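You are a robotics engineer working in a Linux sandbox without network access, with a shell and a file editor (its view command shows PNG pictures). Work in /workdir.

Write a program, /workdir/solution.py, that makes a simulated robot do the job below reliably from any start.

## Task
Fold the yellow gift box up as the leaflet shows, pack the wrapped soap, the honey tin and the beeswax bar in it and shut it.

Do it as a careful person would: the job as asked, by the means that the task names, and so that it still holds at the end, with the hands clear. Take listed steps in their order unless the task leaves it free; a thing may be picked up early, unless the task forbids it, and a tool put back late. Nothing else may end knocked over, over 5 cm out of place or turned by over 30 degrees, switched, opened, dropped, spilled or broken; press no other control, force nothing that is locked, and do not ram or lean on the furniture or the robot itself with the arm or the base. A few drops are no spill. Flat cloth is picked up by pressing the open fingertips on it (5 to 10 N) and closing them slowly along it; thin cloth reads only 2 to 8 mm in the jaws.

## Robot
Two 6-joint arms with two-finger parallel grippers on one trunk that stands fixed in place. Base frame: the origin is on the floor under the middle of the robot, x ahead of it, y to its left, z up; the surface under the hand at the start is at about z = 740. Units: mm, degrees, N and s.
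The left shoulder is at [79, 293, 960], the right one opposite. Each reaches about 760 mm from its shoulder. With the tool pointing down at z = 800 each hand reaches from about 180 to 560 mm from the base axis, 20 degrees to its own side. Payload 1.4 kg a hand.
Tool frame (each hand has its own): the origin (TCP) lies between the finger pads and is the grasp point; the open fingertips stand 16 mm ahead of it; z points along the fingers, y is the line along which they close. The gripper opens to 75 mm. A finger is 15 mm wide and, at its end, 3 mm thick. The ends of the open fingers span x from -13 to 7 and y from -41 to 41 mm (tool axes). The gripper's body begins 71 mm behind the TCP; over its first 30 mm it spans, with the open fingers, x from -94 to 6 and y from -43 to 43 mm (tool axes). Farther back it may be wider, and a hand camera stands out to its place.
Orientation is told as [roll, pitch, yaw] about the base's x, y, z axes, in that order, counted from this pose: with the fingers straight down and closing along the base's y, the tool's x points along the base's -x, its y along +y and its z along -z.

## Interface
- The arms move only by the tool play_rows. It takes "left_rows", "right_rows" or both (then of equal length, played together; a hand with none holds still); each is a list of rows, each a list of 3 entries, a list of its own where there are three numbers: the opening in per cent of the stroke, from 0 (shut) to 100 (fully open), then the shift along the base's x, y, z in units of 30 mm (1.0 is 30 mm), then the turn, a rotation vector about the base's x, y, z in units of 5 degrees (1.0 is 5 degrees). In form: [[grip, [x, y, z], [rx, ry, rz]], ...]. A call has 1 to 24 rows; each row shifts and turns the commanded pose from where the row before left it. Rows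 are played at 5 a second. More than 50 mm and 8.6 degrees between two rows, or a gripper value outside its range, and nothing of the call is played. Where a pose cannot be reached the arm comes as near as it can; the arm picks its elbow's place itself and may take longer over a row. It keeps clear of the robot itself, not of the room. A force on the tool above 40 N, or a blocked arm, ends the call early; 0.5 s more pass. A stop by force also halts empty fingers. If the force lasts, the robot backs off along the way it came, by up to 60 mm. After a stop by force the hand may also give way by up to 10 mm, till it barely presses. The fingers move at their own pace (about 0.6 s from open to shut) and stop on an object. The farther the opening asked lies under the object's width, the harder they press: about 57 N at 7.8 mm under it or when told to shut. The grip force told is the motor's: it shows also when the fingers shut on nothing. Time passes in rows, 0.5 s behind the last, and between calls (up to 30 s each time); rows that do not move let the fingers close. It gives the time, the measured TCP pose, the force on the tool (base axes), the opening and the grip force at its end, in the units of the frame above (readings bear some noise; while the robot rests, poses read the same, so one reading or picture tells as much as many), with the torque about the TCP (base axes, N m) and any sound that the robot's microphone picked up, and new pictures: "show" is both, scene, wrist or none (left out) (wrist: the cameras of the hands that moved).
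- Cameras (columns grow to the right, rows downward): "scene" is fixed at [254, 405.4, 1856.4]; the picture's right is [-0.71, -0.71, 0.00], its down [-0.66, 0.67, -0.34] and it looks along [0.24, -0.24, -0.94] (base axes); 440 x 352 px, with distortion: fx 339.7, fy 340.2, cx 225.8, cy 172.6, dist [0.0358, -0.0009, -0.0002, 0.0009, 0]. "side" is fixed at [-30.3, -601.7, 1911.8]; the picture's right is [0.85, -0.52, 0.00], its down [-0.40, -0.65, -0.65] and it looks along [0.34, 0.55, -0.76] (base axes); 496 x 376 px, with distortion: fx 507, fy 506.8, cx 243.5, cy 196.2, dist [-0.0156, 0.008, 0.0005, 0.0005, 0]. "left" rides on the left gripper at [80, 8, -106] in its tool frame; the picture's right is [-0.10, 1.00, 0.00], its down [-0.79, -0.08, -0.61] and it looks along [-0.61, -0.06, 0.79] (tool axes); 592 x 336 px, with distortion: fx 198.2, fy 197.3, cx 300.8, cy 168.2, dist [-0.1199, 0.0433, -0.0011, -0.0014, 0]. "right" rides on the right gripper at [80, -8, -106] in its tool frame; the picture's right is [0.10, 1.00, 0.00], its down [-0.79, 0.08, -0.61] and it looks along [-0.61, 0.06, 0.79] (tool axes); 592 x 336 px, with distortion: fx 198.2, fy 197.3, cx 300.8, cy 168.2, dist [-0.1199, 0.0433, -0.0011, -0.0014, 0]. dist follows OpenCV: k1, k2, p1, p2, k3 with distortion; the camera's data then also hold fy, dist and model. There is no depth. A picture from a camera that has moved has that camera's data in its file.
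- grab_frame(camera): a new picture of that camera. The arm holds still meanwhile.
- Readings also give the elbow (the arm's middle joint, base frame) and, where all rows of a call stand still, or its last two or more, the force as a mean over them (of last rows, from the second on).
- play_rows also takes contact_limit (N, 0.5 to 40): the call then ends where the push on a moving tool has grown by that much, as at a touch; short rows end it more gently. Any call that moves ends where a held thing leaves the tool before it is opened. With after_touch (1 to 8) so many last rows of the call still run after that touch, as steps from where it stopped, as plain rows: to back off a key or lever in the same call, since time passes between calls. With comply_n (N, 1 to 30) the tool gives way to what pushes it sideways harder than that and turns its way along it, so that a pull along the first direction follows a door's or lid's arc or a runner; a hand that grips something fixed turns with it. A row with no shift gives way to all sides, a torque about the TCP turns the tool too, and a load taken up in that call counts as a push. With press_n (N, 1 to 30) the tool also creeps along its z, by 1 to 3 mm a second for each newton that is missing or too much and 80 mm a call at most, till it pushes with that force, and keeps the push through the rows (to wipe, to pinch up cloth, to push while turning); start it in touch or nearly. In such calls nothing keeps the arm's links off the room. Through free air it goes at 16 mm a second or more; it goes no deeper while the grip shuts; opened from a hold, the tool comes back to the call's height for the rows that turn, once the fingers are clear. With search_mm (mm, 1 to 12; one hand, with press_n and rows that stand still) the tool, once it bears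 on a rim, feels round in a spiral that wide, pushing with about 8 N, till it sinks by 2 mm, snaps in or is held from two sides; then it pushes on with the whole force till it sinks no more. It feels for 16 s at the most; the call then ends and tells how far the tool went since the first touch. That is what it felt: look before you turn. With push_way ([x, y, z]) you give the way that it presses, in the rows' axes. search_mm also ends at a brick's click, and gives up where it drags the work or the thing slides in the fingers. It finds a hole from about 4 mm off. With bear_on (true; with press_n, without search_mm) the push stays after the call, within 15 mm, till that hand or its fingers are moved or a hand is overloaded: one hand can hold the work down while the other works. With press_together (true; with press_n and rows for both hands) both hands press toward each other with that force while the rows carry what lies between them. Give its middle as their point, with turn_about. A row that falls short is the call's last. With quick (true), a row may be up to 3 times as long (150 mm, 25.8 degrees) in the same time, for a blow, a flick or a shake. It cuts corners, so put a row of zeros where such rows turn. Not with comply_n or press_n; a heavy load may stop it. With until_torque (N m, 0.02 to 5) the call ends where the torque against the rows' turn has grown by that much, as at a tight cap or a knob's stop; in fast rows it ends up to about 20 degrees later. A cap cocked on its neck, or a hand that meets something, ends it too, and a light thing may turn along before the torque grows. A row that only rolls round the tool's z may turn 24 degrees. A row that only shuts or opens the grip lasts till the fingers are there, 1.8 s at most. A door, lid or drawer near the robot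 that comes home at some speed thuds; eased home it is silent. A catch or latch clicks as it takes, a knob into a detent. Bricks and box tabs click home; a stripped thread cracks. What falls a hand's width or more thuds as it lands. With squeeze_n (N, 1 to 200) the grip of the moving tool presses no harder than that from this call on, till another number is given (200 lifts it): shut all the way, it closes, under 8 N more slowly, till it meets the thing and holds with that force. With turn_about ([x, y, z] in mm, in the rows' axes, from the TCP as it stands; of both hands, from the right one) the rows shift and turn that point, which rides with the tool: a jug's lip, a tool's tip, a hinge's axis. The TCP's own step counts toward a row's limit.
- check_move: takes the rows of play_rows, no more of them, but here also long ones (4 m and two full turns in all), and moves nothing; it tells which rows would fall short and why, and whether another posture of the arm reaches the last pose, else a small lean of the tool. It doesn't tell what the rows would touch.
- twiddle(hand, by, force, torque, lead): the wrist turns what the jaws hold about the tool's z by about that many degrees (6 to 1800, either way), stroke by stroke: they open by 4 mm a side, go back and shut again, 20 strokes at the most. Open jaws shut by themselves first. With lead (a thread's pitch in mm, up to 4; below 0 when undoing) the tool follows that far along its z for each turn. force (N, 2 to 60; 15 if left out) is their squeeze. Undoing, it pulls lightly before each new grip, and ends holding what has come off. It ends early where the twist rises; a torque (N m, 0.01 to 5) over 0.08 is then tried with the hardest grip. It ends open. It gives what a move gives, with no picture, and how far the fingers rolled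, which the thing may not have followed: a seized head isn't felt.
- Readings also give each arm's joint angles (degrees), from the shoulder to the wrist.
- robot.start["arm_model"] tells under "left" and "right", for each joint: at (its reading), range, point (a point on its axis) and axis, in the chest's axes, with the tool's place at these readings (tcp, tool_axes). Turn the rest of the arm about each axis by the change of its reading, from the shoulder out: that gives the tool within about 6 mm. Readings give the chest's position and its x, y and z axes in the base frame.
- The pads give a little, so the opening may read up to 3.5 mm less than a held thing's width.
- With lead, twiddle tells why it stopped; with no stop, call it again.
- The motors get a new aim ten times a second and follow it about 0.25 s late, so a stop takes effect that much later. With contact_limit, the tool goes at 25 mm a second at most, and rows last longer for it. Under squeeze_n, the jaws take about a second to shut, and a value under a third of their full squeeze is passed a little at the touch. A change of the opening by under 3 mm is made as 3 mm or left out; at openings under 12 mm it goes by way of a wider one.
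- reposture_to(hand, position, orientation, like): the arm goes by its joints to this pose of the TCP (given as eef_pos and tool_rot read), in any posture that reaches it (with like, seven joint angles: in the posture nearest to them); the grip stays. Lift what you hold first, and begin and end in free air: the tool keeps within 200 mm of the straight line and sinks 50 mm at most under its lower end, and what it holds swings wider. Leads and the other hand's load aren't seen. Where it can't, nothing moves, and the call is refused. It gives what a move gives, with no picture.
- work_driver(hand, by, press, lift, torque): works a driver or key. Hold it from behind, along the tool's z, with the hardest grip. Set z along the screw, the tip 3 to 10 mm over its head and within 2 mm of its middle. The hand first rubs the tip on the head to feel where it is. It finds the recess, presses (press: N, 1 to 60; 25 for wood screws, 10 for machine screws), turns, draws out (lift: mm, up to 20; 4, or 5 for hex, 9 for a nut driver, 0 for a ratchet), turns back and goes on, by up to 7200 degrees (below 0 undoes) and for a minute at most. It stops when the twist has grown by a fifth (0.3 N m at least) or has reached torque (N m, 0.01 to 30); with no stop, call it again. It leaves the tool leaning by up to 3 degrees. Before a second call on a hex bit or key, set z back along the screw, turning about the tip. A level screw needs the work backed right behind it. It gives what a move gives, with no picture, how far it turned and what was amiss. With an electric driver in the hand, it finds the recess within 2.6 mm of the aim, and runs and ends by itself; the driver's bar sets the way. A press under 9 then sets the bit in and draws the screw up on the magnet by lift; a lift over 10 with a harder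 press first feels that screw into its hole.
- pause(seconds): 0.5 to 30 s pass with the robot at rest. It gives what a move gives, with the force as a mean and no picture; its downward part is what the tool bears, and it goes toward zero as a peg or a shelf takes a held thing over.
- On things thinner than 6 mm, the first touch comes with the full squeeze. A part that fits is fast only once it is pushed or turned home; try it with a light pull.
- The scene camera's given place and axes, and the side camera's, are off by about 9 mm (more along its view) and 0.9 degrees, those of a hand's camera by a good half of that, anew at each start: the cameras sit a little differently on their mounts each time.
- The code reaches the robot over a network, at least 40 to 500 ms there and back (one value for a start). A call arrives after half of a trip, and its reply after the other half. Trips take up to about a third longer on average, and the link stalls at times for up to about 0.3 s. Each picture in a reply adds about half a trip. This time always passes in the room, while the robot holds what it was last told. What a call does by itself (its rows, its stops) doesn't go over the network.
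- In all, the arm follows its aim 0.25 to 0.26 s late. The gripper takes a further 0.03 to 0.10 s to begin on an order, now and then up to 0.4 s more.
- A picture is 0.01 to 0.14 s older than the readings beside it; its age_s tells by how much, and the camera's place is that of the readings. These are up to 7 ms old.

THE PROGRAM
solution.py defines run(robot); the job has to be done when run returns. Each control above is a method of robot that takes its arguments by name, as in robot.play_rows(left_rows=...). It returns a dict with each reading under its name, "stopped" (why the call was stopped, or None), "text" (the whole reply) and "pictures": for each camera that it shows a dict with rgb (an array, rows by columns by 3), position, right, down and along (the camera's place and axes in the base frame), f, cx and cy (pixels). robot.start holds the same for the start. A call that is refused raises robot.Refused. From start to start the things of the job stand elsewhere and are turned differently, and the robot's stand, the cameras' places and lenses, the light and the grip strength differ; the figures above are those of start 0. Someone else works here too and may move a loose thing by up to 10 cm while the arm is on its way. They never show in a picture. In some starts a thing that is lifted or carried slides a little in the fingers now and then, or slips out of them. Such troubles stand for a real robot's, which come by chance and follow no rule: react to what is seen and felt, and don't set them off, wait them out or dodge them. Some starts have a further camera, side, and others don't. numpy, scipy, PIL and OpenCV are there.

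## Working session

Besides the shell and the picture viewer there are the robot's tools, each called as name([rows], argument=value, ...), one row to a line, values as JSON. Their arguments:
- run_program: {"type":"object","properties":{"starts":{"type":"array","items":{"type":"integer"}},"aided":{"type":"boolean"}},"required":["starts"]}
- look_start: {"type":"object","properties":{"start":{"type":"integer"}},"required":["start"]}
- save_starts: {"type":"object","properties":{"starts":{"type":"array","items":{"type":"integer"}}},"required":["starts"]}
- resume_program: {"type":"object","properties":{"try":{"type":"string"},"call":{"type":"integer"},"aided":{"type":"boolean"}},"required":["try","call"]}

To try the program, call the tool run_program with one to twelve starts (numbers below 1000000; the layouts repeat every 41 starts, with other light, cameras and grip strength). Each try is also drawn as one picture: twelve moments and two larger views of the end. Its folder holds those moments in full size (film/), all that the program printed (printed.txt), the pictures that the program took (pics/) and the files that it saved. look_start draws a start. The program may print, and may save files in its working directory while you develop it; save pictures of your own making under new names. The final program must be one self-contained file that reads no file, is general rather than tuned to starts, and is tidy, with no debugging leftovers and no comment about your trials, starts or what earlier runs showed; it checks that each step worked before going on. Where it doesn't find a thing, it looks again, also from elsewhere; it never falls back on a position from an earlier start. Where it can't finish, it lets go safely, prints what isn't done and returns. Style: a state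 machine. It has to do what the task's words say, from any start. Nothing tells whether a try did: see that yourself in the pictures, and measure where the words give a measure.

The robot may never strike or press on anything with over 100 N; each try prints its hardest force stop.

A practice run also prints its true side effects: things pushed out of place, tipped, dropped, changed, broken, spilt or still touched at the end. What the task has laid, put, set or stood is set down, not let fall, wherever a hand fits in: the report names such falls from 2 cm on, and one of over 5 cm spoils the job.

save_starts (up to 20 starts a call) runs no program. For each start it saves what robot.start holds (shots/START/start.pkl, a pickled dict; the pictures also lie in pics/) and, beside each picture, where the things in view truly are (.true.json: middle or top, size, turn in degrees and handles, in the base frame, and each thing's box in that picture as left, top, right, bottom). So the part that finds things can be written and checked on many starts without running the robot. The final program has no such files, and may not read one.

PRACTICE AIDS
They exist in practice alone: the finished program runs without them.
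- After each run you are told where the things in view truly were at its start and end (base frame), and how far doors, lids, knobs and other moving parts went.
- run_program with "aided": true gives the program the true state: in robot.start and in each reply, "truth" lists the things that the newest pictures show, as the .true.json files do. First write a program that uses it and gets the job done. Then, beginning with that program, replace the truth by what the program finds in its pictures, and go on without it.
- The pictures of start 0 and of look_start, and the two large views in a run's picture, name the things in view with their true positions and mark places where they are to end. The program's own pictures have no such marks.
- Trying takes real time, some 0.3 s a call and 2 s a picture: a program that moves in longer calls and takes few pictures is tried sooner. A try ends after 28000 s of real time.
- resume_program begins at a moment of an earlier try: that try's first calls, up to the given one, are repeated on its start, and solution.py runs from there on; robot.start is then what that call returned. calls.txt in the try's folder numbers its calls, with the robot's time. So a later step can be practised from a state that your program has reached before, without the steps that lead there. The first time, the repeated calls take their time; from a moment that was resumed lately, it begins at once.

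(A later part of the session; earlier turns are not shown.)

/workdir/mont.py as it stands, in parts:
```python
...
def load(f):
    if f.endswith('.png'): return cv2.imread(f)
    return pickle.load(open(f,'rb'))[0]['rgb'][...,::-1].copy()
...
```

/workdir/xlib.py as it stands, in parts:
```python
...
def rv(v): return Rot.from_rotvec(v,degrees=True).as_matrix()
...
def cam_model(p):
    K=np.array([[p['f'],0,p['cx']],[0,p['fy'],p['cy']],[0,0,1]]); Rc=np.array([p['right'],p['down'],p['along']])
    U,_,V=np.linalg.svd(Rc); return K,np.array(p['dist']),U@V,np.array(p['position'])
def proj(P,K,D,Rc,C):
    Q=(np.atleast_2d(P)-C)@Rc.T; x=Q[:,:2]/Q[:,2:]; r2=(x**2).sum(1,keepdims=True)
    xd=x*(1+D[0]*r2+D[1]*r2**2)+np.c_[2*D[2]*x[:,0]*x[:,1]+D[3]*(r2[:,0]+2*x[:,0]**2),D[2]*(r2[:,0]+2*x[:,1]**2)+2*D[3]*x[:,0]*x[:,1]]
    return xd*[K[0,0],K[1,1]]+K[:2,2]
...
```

View /workdir/v/a.png

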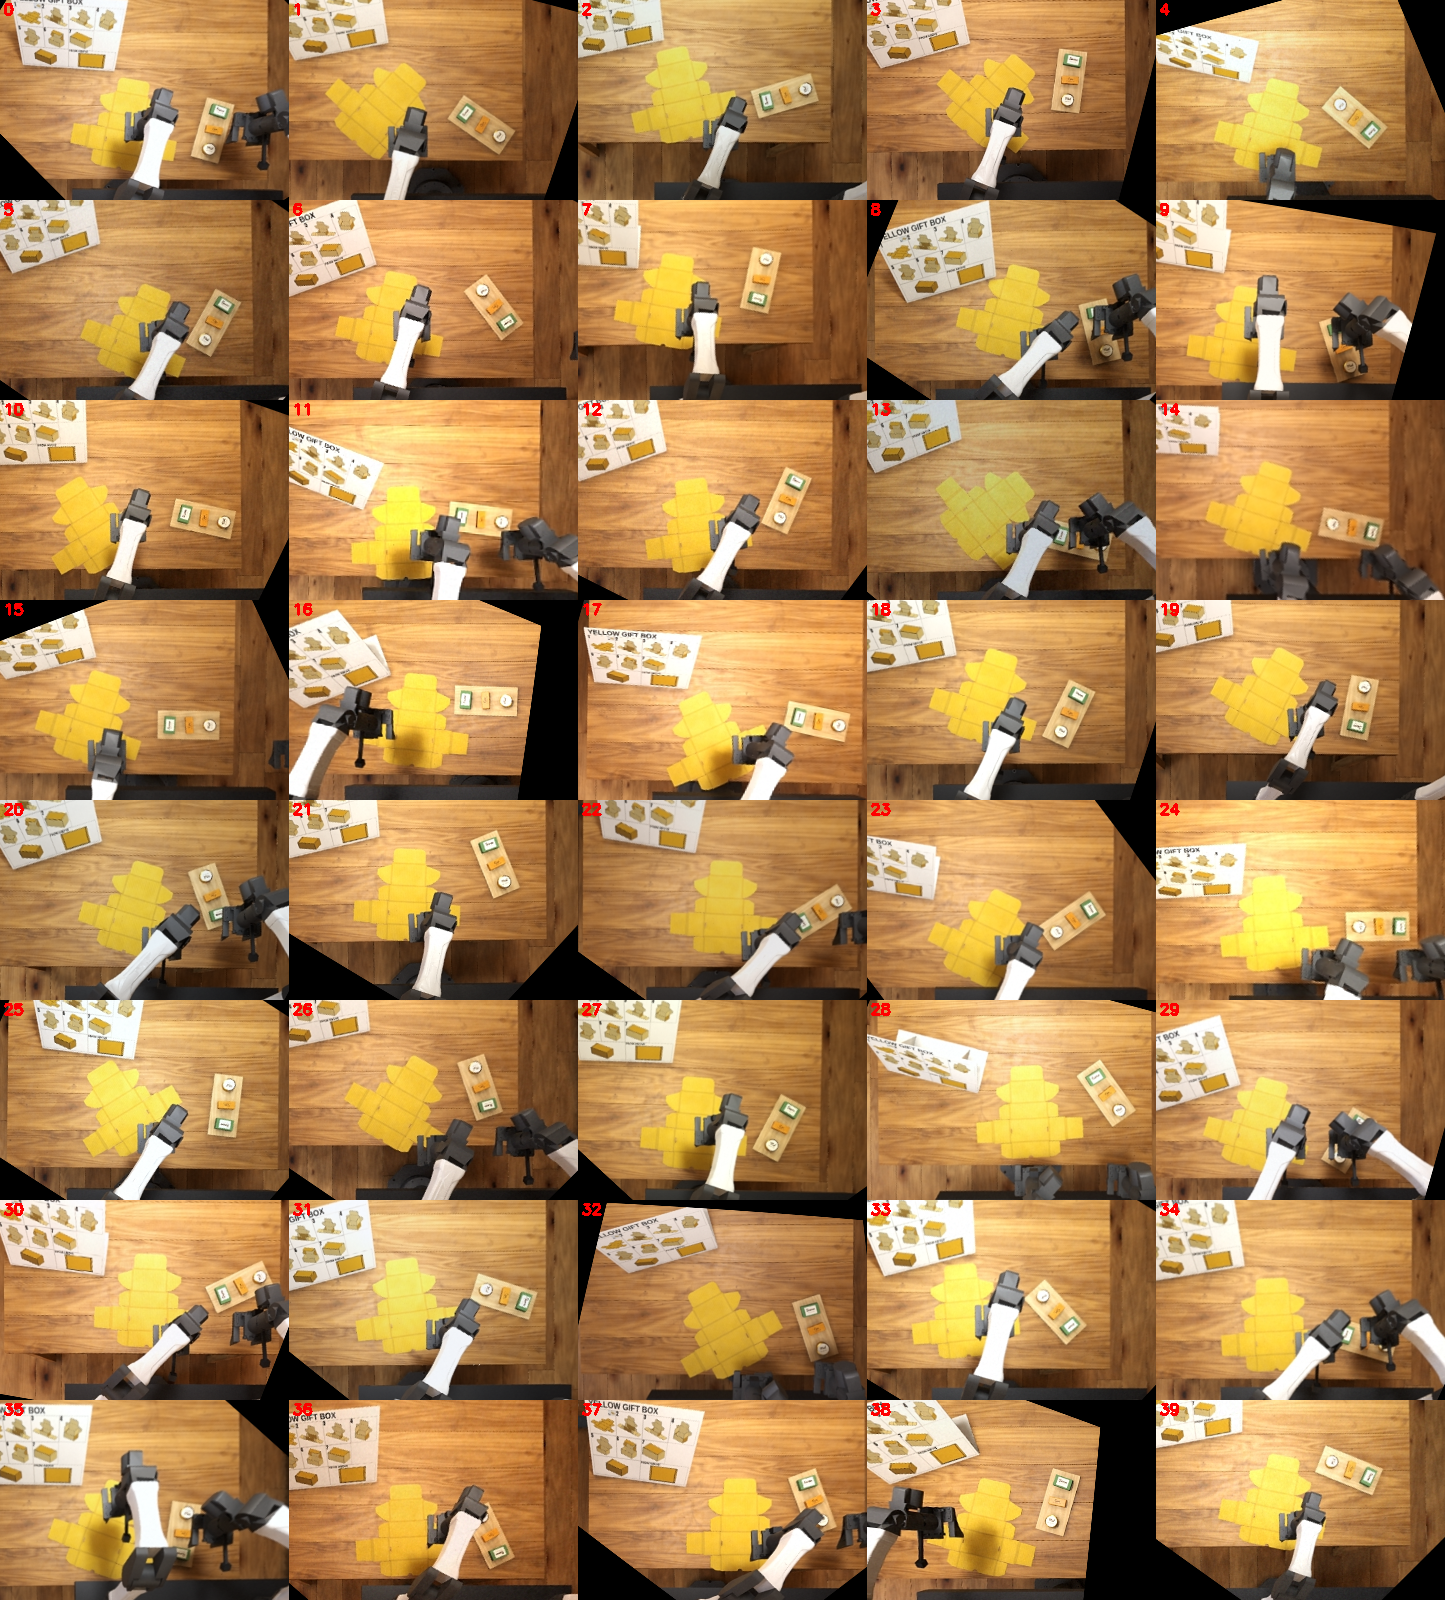

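```bash
cd /workdir; cat > v1.py <<'E'
exec(open('xlib.py').read())
import json,glob
rows=[]
for i in(0,4,13,14,22,24,32,11):
    s=pickle.load(open('shots/%d/start.pkl'%i,'rb'));th={};ims=[]
    for f in glob.glob('shots/%d/pics/*.true.json'%i): th.update({t['name']:t for t in json.load(open(f))['things']})
    b=th['goods board'];Rb=rv([0,0,b['yaw']])
    for c in('scene','right'):
        p=s['pictures'][c];K,D,Rc,C=cam_model(p)
        X,Y=np.meshgrid(np.arange(-95,95,1.),np.arange(-175,175,1.),indexing='ij');P=np.c_[X.ravel(),Y.ravel(),np.full(X.size,12)]@Rb.T+b['centre'];uv=proj(P,K,D,Rc,C).reshape(*X.shape,2).astype(np.float32)
        ims.append(cv2.remap(p['rgb'],uv[...,0],uv[...,1],1))
    rows.append(np.hstack(ims))
cv2.imwrite('v/a.png',np.vstack([np.hstack(rows[i:i+2]) for i in range(0,8,2)])[...,::-1])
E
python3 v1.py; ls runs/*/p[0-9]*.pkl | wc -l; ls runs/0[3-5]*/p[0-9]*.pkl | tr '\n' ' ' | sed 's/runs\///g;s/_start0//g;s/.pkl//g'
```

```text
107
030/p00_351.7_r9_left 031/p00_331.9_r9_left 032/p00_336.2_r9_left 035/p00_462.3_r2_right 035/p01_464.6_r4_right 035/p02_482.1_let_left 035/p02_482.1_let_right 036/p00_523.6_let_right 039/p00_162.3_forked_right 040/p00_163.3_forked_right 040/p01_201.2_end_left 040/p02_277.5_forked_right 040/p03_297.4_end_left 042/p00_381.6_forked_left 042/p01_401.3_a_left 042/p02_430.8_r2_right 042/p03_433.1_r4_right 042/p04_441.7_first_left 043/p00_436.0_r2_right 043/p01_438.3_r4_right 043/p02_458.7_free_left 043/p03_474.2_r2_left 043/p04_476.5_r4_left 043/p05_490.5_end_left 044/p00_465.3_free_left 044/p01_517.4_end_left 044/p01_517.4_end_scene 045/p00_382.0_forked_left 045/p01_401.9_a_left 045/p02_460.3_free_left 045/p03_505.9_end_left 045/p03_505.9_end_scene 047/p00_805.2_end_left 047/p00_805.2_end_scene 050/p00_832.3_end_left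 050/p00_832.3_end_scene 053/p00_861.3_end_left 053/p00_861.3_end_scene 054/p00_859.8_end_left 054/p00_859.8_end_scene 055/p00_859.1_end_left 055/p00_859.1_end_scene Traceback (most recent call last):
  File "/workdir/v1.py", line 7, in <module>
    b=th['goods board'];Rb=rv([0,0,b['yaw']])
      ~~^^^^^^^^^^^^^^^
KeyError: 'goods board'
```

View /workdir/v/a.png

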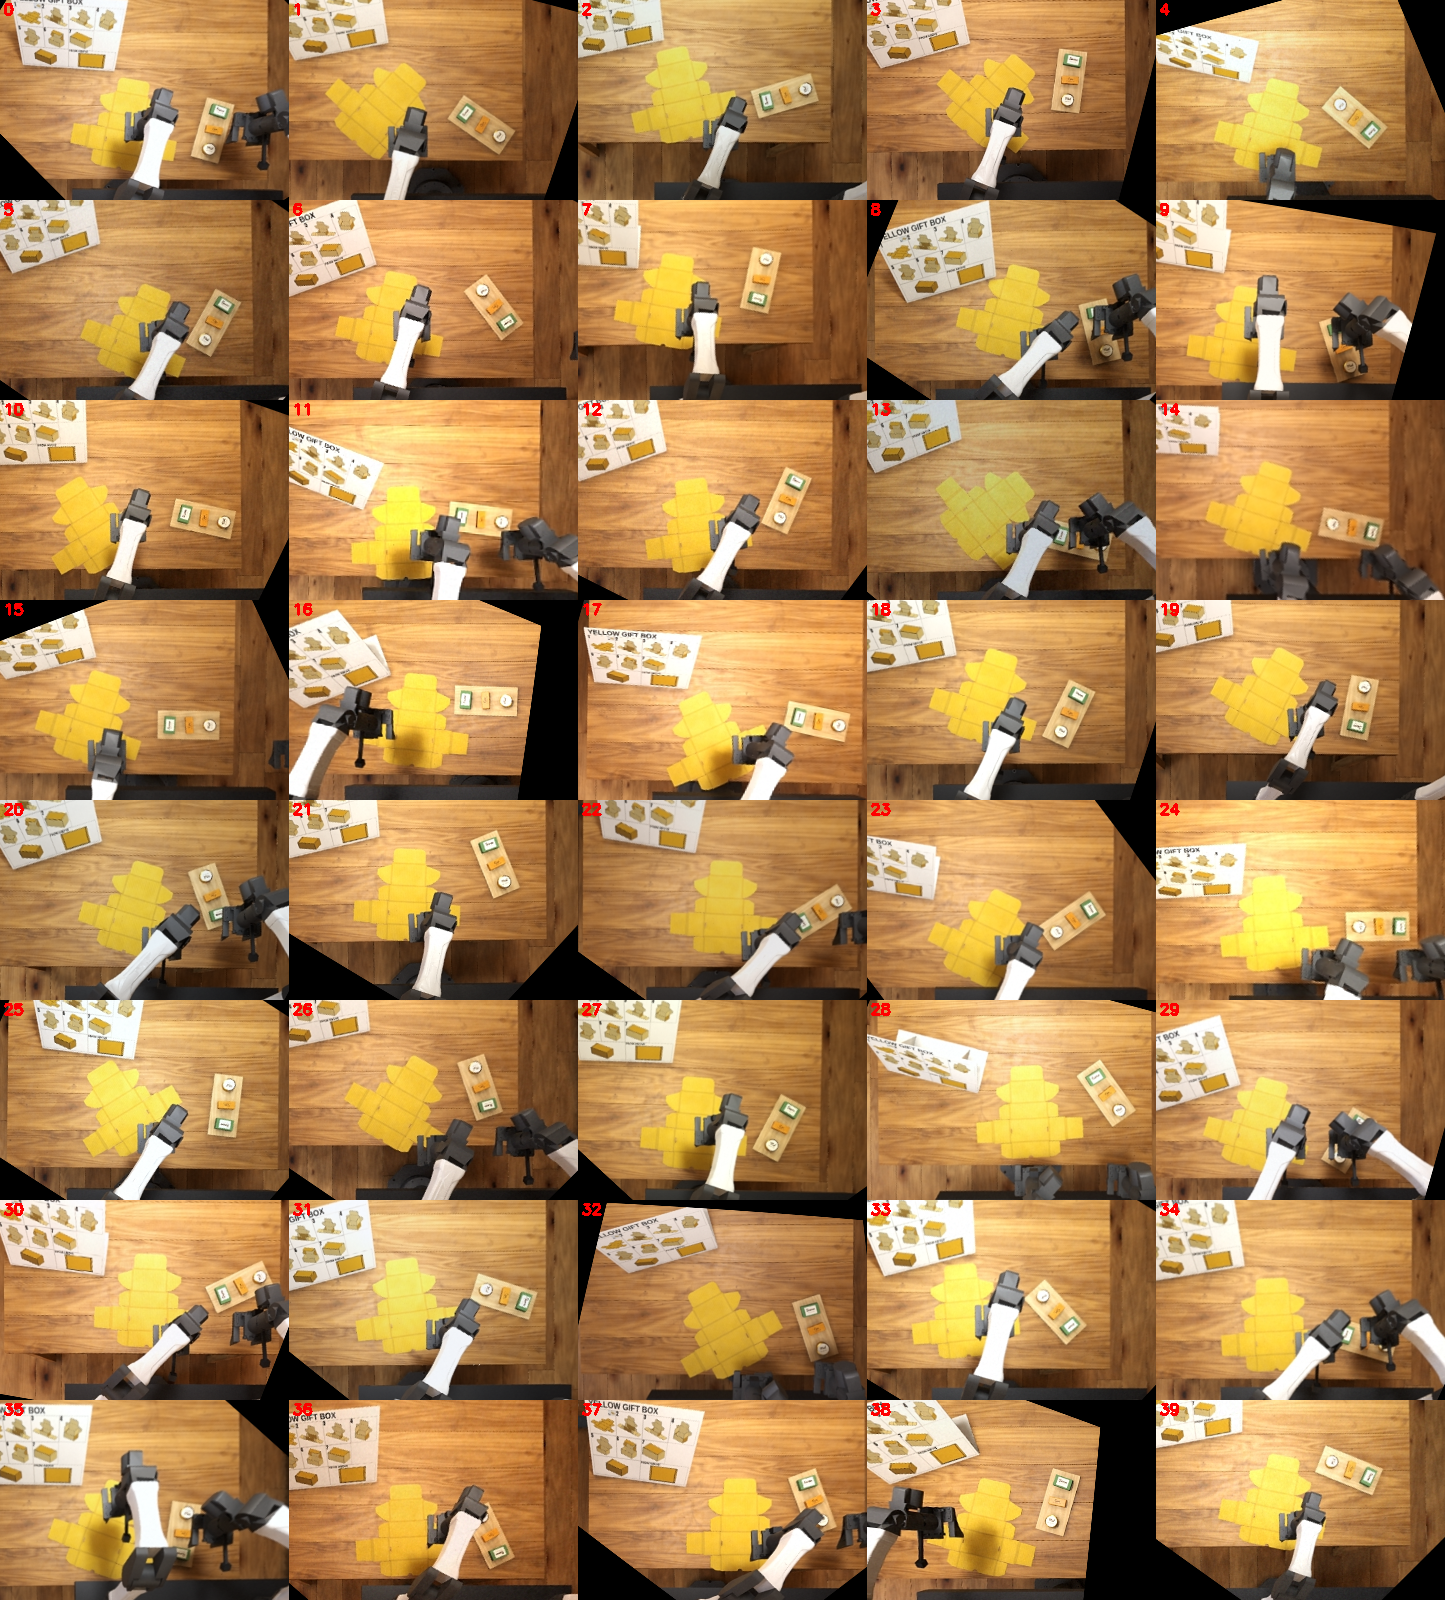

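```bash
cd /workdir; ls; wc -c xlib.py xcal.py xbox.py xlib2.py xvec.py xops.py outl2.py fing.py cal3.py e3.py; cat xlib.py xcal.py xbox.py
```

```text
b.sh
c30.py
cal1.pkl
cal1.py
cal2.pkl
cal2.py
cal3.py
dry.py
dump0.py
e1.py
e10.py
e11.py
e12.py
e13.py
e14.py
e15.py
e16.py
e17.py
e18.py
e19.py
e2.py
e20.py
e21.py
e22.py
e23.py
e24.py
e25.py
e26.py
e27.py
e28.py
e3.py
e4.py
e5.py
e6.py
e7.py
e8.py
e9.py
fing.pkl
fing.py
geo0.py
handview.py
kin.py
lay.py
leaf.py
mont.py
o1.py
o2.py
o3.py
o4.py
o5.py
o6.py
o7.py
o8.py
outl.py
outl2.py
pics
reach.py
runs
shots
slot.py
solution.py
start0
stiff.py
tri.py
v
v1.py
xbox.py
xcal.py
xlib.py
xlib2.py
xops.py
xvec.py
 3955 xlib.py
 1981 xcal.py
 4825 xbox.py
 6399 xlib2.py
 2066 xvec.py
21491 xops.py
 3203 outl2.py
 3621 fing.py
 3523 cal3.py
 2674 e3.py
53738 total
import numpy as np, cv2, pickle, math
from scipy.spatial.transform import Rotation as Rot
np.set_printoptions(precision=1,suppress=True,linewidth=200)
R0=np.diag([-1.,1,-1])
def rpy2R(r): return Rot.from_euler('xyz',r,degrees=True).as_matrix()@R0
def R2rpy(R): return Rot.from_matrix(R@R0).as_euler('xyz',degrees=True)
def rv(v): return Rot.from_rotvec(v,degrees=True).as_matrix()
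def logR(R): return Rot.from_matrix(R).as_rotvec(degrees=True)
class X:
    def __init__(s,robot):
        s.r=robot; s.last=robot.start; s.cmd={}; s.grip={}; s.n=0
        for h in('left','right'):
            s.cmd[h]=s.meas(h); s.grip[h]=min(100,s.last[h+'_finger_gap']/.75)
    def meas(s,h): return np.array(s.last[h+'_eef_pos'],float), rpy2R(s.last[h+'_tool_rot'])
    def show(s,tag=''):
        for h in('left','right'):
            p,R=s.meas(h)
            print(tag,'t',s.last['t'],h,'pos',p,'rot',R2rpy(R),'err',p-s.cmd[h][0],logR(R@s.cmd[h][1].T),'F',s.last[h+'_wrist_force'],'gap',s.last[h+'_finger_gap'],s.last['stopped'] or '')
    def go(s,left=None,right=None,step=30,rstep=7,n=None,**kw):
        T={h:t for h,t in(('left',left),('right',right)) if t is not None}
        N=1
        D={}
        for h,t in T.items():
            p=s.cmd[h][0] if t[0] is None else np.array(t[0],float)
            R=s.cmd[h][1] if t[1] is None else (np.array(t[1]) if np.ndim(t[1])==2 else rpy2R(t[1]))
            if len(t)>2: s.grip[h]=t[2]
            D[h]=(p-s.cmd[h][0],logR(R@s.cmd[h][1].T)); s.cmd[h]=(p,R)
            N=max(N,math.ceil(np.linalg.norm(D[h][0])/step),math.ceil(np.linalg.norm(D[h][1])/rstep))
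        N=n or N
        left=N
        while left>0:
            k=min(24,left); left-=k
            a={h+'_rows':[[float(s.grip[h]),(D[h][0]/N/30).tolist(),(D[h][1]/N/5).tolist()]]*k for h in T}
            s.last=s.r.play_rows(**a,**kw)
            if s.last['stopped']: print('STOP',s.last['text']); break
        return s.last
    def pic(s,cam,name):
        r=s.r.grab_frame(camera=cam); p=r['pictures'][cam]
        pickle.dump((p,{k:v for k,v in s.last.items() if k!='pictures'},r.get('truth')),open(name+'.pkl','wb'))
        return p
def ik(h,p,R):
    """joint angles (6) and margin (deg; <0 unreachable)"""
    sg=1 if h=='left' else -1
    W=np.asarray(p,float)-166.5*R[:,2]-44*R[:,0]-[60,300*sg,960]
    az=math.atan2(W[1],W[0]); u=np.array([math.cos(az),math.sin(az),0]); n=np.array([-u[1],u[0],0])
    z=R[:,2]; pitch=math.atan2(-z@u,-z[2]); roll=math.asin(np.clip(z@n,-1,1))
    d=-math.sin(pitch)*u-math.cos(pitch)*np.array([0,0,1.]); J=W-73.8*d
    r,zz=J@u-20,J[2]; L=math.hypot(r,zz); L1,L2=264,252.2
    c=(L1*L1+L*L-L2*L2)/(2*L1*L)
    over=L-(L1+L2)
    a=math.acos(np.clip(c,-1,1)); q2=math.atan2(r,zz)-a
    e=np.array([r-L1*math.sin(q2),zz-L1*math.cos(q2)])
    q3=math.degrees(math.atan2(e[0],e[1])-q2)+13.76; q2=math.degrees(q2)
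    q4=math.degrees(pitch)+180-q2-q3
    x0=-math.cos(pitch)*u+math.sin(pitch)*np.array([0,0,1.])
    q6=-math.degrees(math.atan2(np.cross(x0,R[:,0])@z,x0@R[:,0]))
    q=np.array([-sg*math.degrees(az),q2,q3,q4,90+sg*math.degrees(roll),sg*q6])
    lo=np.array([-148,-88,25,-88,2,-118]);hi=np.array([173,118,175,88,178,118])
    return q,min((q-lo).min(),(hi-q).min(),-over if over>0 else 99)
def cam_model(p):
    K=np.array([[p['f'],0,p['cx']],[0,p['fy'],p['cy']],[0,0,1]]); Rc=np.array([p['right'],p['down'],p['along']])
    U,_,V=np.linalg.svd(Rc); return K,np.array(p['dist']),U@V,np.array(p['position'])
def proj(P,K,D,Rc,C):
    Q=(np.atleast_2d(P)-C)@Rc.T; x=Q[:,:2]/Q[:,2:]; r2=(x**2).sum(1,keepdims=True)
    xd=x*(1+D[0]*r2+D[1]*r2**2)+np.c_[2*D[2]*x[:,0]*x[:,1]+D[3]*(r2[:,0]+2*x[:,0]**2),D[2]*(r2[:,0]+2*x[:,1]**2)+2*D[3]*x[:,0]*x[:,1]]
    return xd*[K[0,0],K[1,1]]+K[:2,2]
def rays(uv,K,D,Rc):
    x=cv2.undistortPointsIter(np.float64(uv).reshape(-1,1,2),K,D,None,None,(3,50,1e-9)).reshape(-1,2)
    d=np.c_[x,np.ones(len(x))]@Rc
    return d/np.linalg.norm(d,axis=1,keepdims=True)
CAL={'dq': [[-0.861, -0.76, 0.914, 1.7, 1.948, -1.921], [-0.372, -0.579, 0.824, 1.901, 0.885, -5.936], [0.153, -0.94, 0.468, 3.739, -1.391, 3.831], [-1.064, -0.597, 1.24, 1.083, 3.566, -1.008], [-0.601, -0.158, 0.967, 0.849, 1.524, 0.794], [-0.176, -0.237, -0.127, 0.51, 1.0, -1.081]], 'base': [[9.979, -1.789, -4.519], [4.894, -0.186, -12.031], [14.737, 5.74, -6.011], [4.93, -2.209, -5.837], [6.765, -0.606, -2.82], [2.674, -0.427, -4.249]], 'tilt': [[-0.201, -1.373], [0.825, -2.353], [0.016, -0.623], [0.362, -1.548], [-0.057, -1.656], [0.392, -1.138]], 'sag': [[0.0, 0.089, 0.042, 1.018, 1.911, 0.0], [0.0, 0.113, 0.002, 0.335, 2.069, 0.0], [0.0, 0.085, -0.041, 0.899, 0.731, 0.0], [0.0, 0.103, -0.005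, 0.205, 1.146, 0.0], [0.0, 0.086, 0.018, 0.759, 1.654, 0.0], [0.0, 0.055, 0.187, 0.193, 1.521, 0.0]]}
def chain(h,q):
    sg=1 if h=='left' else -1
    Rz=rv([0,0,-sg*q[0]]);n=Rz[:,1];p0=np.array([60,300*sg,960.]);p1=p0+Rz@[20,0,0]
    p2=p1+Rz@rv([0,q[1],0])@[0,0,264];p3=p2+Rz@rv([0,q[1]+q[2]-13.76,0])@[0,0,252.2]
    R=Rz@rv([0,q[1]+q[2]+q[3]-180,0]);p4=p3+R@[0,0,-73.8];a5=R[:,0];R=R@rv([sg*(q[4]-90),0,0])
    return np.array([p0,p1,p2,p3,p4,p4]),np.array([[0,0,1.],n,n,n,a5,R[:,2]]),R
def grav(h,q):
    P,A,R=chain(h,q)
    ms=[(1.47,(P[1]+P[2])/2,1),(.98,(P[2]+P[3])/2,2),(.47,P[3]*.4+P[4]*.6,3),(.4,P[4],4),(.7,P[4]-70*R[:,2],5)]
    return np.array([sum(np.cross(c-P[j],[0,0,-9.81e-3*m])@A[j] for m,c,k in ms if k>=j) for j in range(6)])
def tilt(az,t,yaw):
    """tool leaning t deg so that the fingers point toward azimuth az"""
    return rv(np.array([math.sin(math.radians(az)),-math.cos(math.radians(az)),0])*t)@rpy2R([0,0,yaw])
def fk(h,q):
    sg=1 if h=='left' else -1
    Rz=rv([0,0,-sg*q[0]]);p=np.array([60,300*sg,960.])+Rz@[20,0,0]
    p=p+Rz@rv([0,q[1],0])@[0,0,264];p=p+Rz@rv([0,q[1]+q[2]-13.76,0])@[0,0,252.2]
    R=Rz@rv([0,q[1]+q[2]+q[3]-180,0]);p=p+R@[0,0,-73.8]
    R=R@rv([sg*(q[4]-90),0,0])@rv([0,0,sg*q[5]])@R0
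    return p+R@[44,0,166.5],R
def _pan():
    P={'base':(None,None,None,[(-51.5,-88.3),(51.5,-88.3),(51.5,88.3),(-51.5,88.3)]),
     'F':('base',(-51.5,0),(-1,0),[(-51.5,-84.9),(-51.5,84.9),(-125,84.9),(-125,10),(-118,7),(-115,0),(-118,-7),(-125,-10),(-125,-84.9)]),
     'B':('base',(51.5,0),(1,0),[(51.5,-84.9),(124.7,-84.9),(124.7,84.9),(51.5,84.9)]),
     'Lid':('B',(124.7,0),(1,0),[(124.7,-77),(224,-77),(224,77),(124.7,77)]),
     'Tk':('Lid',(224,0),(1,0),[(224,-73),(277,-71),(287,-63),(291,-52),(291,52),(287,63),(277,71),(224,73)])}
    for n,s in(('L',1),('R',-1)):
        m=lambda pts,a=1:[(a*x,s*y) for x,y in pts]
        ear=[(53.5,84.9),(53.5,126),(58,132),(106,132),(121.5,108),(122.5,84.9)]
        P[n+'Fe']=('F',(0,s*84.9),(0,s),m(ear,-1));P[n+'Be']=('B',(0,s*84.9),(0,s),m(ear))
        P[n+'W']=('Lid',(0,s*77),(0,s),m([(127,77),(127,86),(137,111),(153,130),(168,140),(186,141.5),(193,140),(214,80),(215,77)]))
        P[n+'O']=('base',(0,s*88.3),(0,s),m([(-52.5,88.3),(52.5,88.3),(52.5,161.4),(-52.5,161.4)]))
        P[n+'T']=(n+'O',(0,s*161.4),(0,s),m([(-52.5,161.4),(52.5,161.4),(52.5,168.1),(-52.5,168.1)]))
        P[n+'I']=(n+'T',(0,s*168.1),(0,s),m([(-48,168.1),(48,168.1),(46,240),(-46,240)]))
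    return P
PAN=_pan()
def frames(a):
    T={}
    for n,(par,pt,d,_) in PAN.items():
        if par is None: T[n]=(np.eye(3),np.array([0,0,1.5]));continue
        R=rv(np.cross([*d,0],[0,0,1.])*a.get(n,0));p=np.array([*pt,0.]);Rp,tp=T[par];T[n]=(Rp@R,tp+Rp@(p-R@p))
    return T
def onp(a,n,x,y,z=0): R,t=frames(a)[n];return R@[x,y,z]+t
def cloud(h,gap):
    C={};zs=np.arange(16,-56,-6.);th=np.interp(-zs,[-16,13,55],[3,7,24]);xf=np.interp(-zs,[-16,17,50,55],[-8,-22,-47,-60])
    C['fing']=np.array([(x,s*(gap/2+t*k),z) for z,t,f in zip(zs,th,xf) for x in np.linspace(f,7,3) for k in(0,1) for s in(1,-1) if z<0])
    C['tip']=np.array([(x,s*(gap/2+t*k),z) for z,t,f in zip(zs,th,xf) for x in np.linspace(f,7,3) for k in(0,1) for s in(1,-1) if z>=0])
    g=lambda X,Y_,Z:np.array(np.meshgrid(X,Y_,Z)).reshape(3,-1).T
    C['body']=np.r_[g(np.linspace(-94,6,11),np.linspace(-43,43,9),[-71,-85,-100]),g(np.linspace(-94,7,11),np.array([-1,-.5,.5,1])*(gap/2+24),[-60,-68]),
      np.array([(-44+29*math.cos(a),29*math.sin(a),z) for a in np.arange(0,6.2,.5) for z in range(-110,-210,-15)])]
    s=8 if h=='left' else -8
    C['cam']=np.r_[g([66,80,96],s+np.array([-21,0,21]),[-102,-115,-128]),g(np.arange(-10,70,10),[s-6,s+6],[-120])]
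    return C
def clear(h,p,R,gap,a,tip=(0,0,16)):
    """least distance of each hand part to each panel (box frame)"""
    T=frames(a);out={}
    for part,Q in cloud(h,gap).items():
        Q=(Q-tip)@R.T+p;out[part,'table']=Q[:,2].min()
        for n,(Rn,tn) in T.items():
            L=(Q-tn)@Rn;V=np.array(PAN[n][3],float);E=np.roll(V,-1,0)-V;W=L[:,None,:2]-V
            u=np.clip((W*E).sum(2)/(E*E).sum(1),0,1);d=np.linalg.norm(W-u[...,None]*E,axis=2).min(1)
            cr=((W[...,1]>0)!=(np.roll(W[...,1],-1,1)>0))&(W[...,0]<E[:,0]*W[...,1]/np.where(E[:,1]==0,1e-9,E[:,1]))
            d[cr.sum(1)%2==1]=0;out[part,n]=np.hypot(d,L[:,2]).min()-1.5
    return out
def near(o,lim=8,skip=('tip',)): return ' '.join('%s/%s:%d'%(*k,v) for k,v in o.items() if v<lim and k[0] not in skip)
def margin(h,box,p,R,tip=(0,0,16)):
    Rb=rv([0,0,box[2]]);R=Rb@R;q,m=ik(h,np.array([box[0],box[1],740])+Rb@np.array(p,float)-R@np.array(tip,float),R)
    return min(m,*[math.hypot(max(J[0]-140,0),max(J[2]-890,0))-40 for J in chain(h,q)[0][3:5]])
def caps(h,box,p,R,tip=(0,0,16)):
    """arm as spheres (x,y,z,r) in the base frame"""
    Rb=rv([0,0,box[2]]);R=Rb@R;P=np.array([box[0],box[1],740])+Rb@np.array(p,float)-R@np.array(tip,float)
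    q=ik(h,P,R)[0];J,A,_=chain(h,q);S=[]
    def seg(a,b,r,n=5): S.extend([*(a+(b-a)*t),r] for t in np.linspace(0,1,n))
    seg(J[1],J[2],45,7);seg(J[2],J[3],40,7);seg(J[3],J[4],38,3);u=A[4]
    seg(J[4],J[4]+65*u,35,3);seg(P+R@[-44,0,-190],P+R@[-44,0,-100],32,4)
    for yy in(-25,25): seg(P+R@[-76,yy,-82],P+R@[-12,yy,-82],27,3)
    seg(P+R@[0,0,-118],P+R@[80,0,-115],12,4);seg(P+R@[80,-10,-115],P+R@[80,10,-115],22,2);seg(P+R@[0,0,8],P+R@[-18,0,-45],12,3)
    return np.array(S)
def apart(a,b): return (np.linalg.norm(a[:,None,:3]-b[None,:,:3],axis=2)-a[:,None,3]-b[None,:,3]).min()
def lean(vx,vy,yaw):
    """fingers pointing along (tan vx, tan vy, -1)"""
    v=np.tan(np.radians([vx,vy]));return tilt(math.degrees(math.atan2(v[1],v[0])),math.degrees(math.atan(np.hypot(*v))),yaw)
def grasp(a,n,x,y,dx,dy,cam):
    """tool pose pinching panel n with the tips at (x,y), fingers pointing along (dx,dy) in the flat blank; cam=+-1 picks the camera side"""
    R,t=frames(a)[n];z=np.array([dx,dy,0.])/math.hypot(dx,dy);yy=np.array([0,0,1.*cam])
    return R@[x,y,0]+t,R@np.c_[np.cross(yy,z),yy,z]
def ud(a): return math.cos(math.radians(a)),math.sin(math.radians(a))
```

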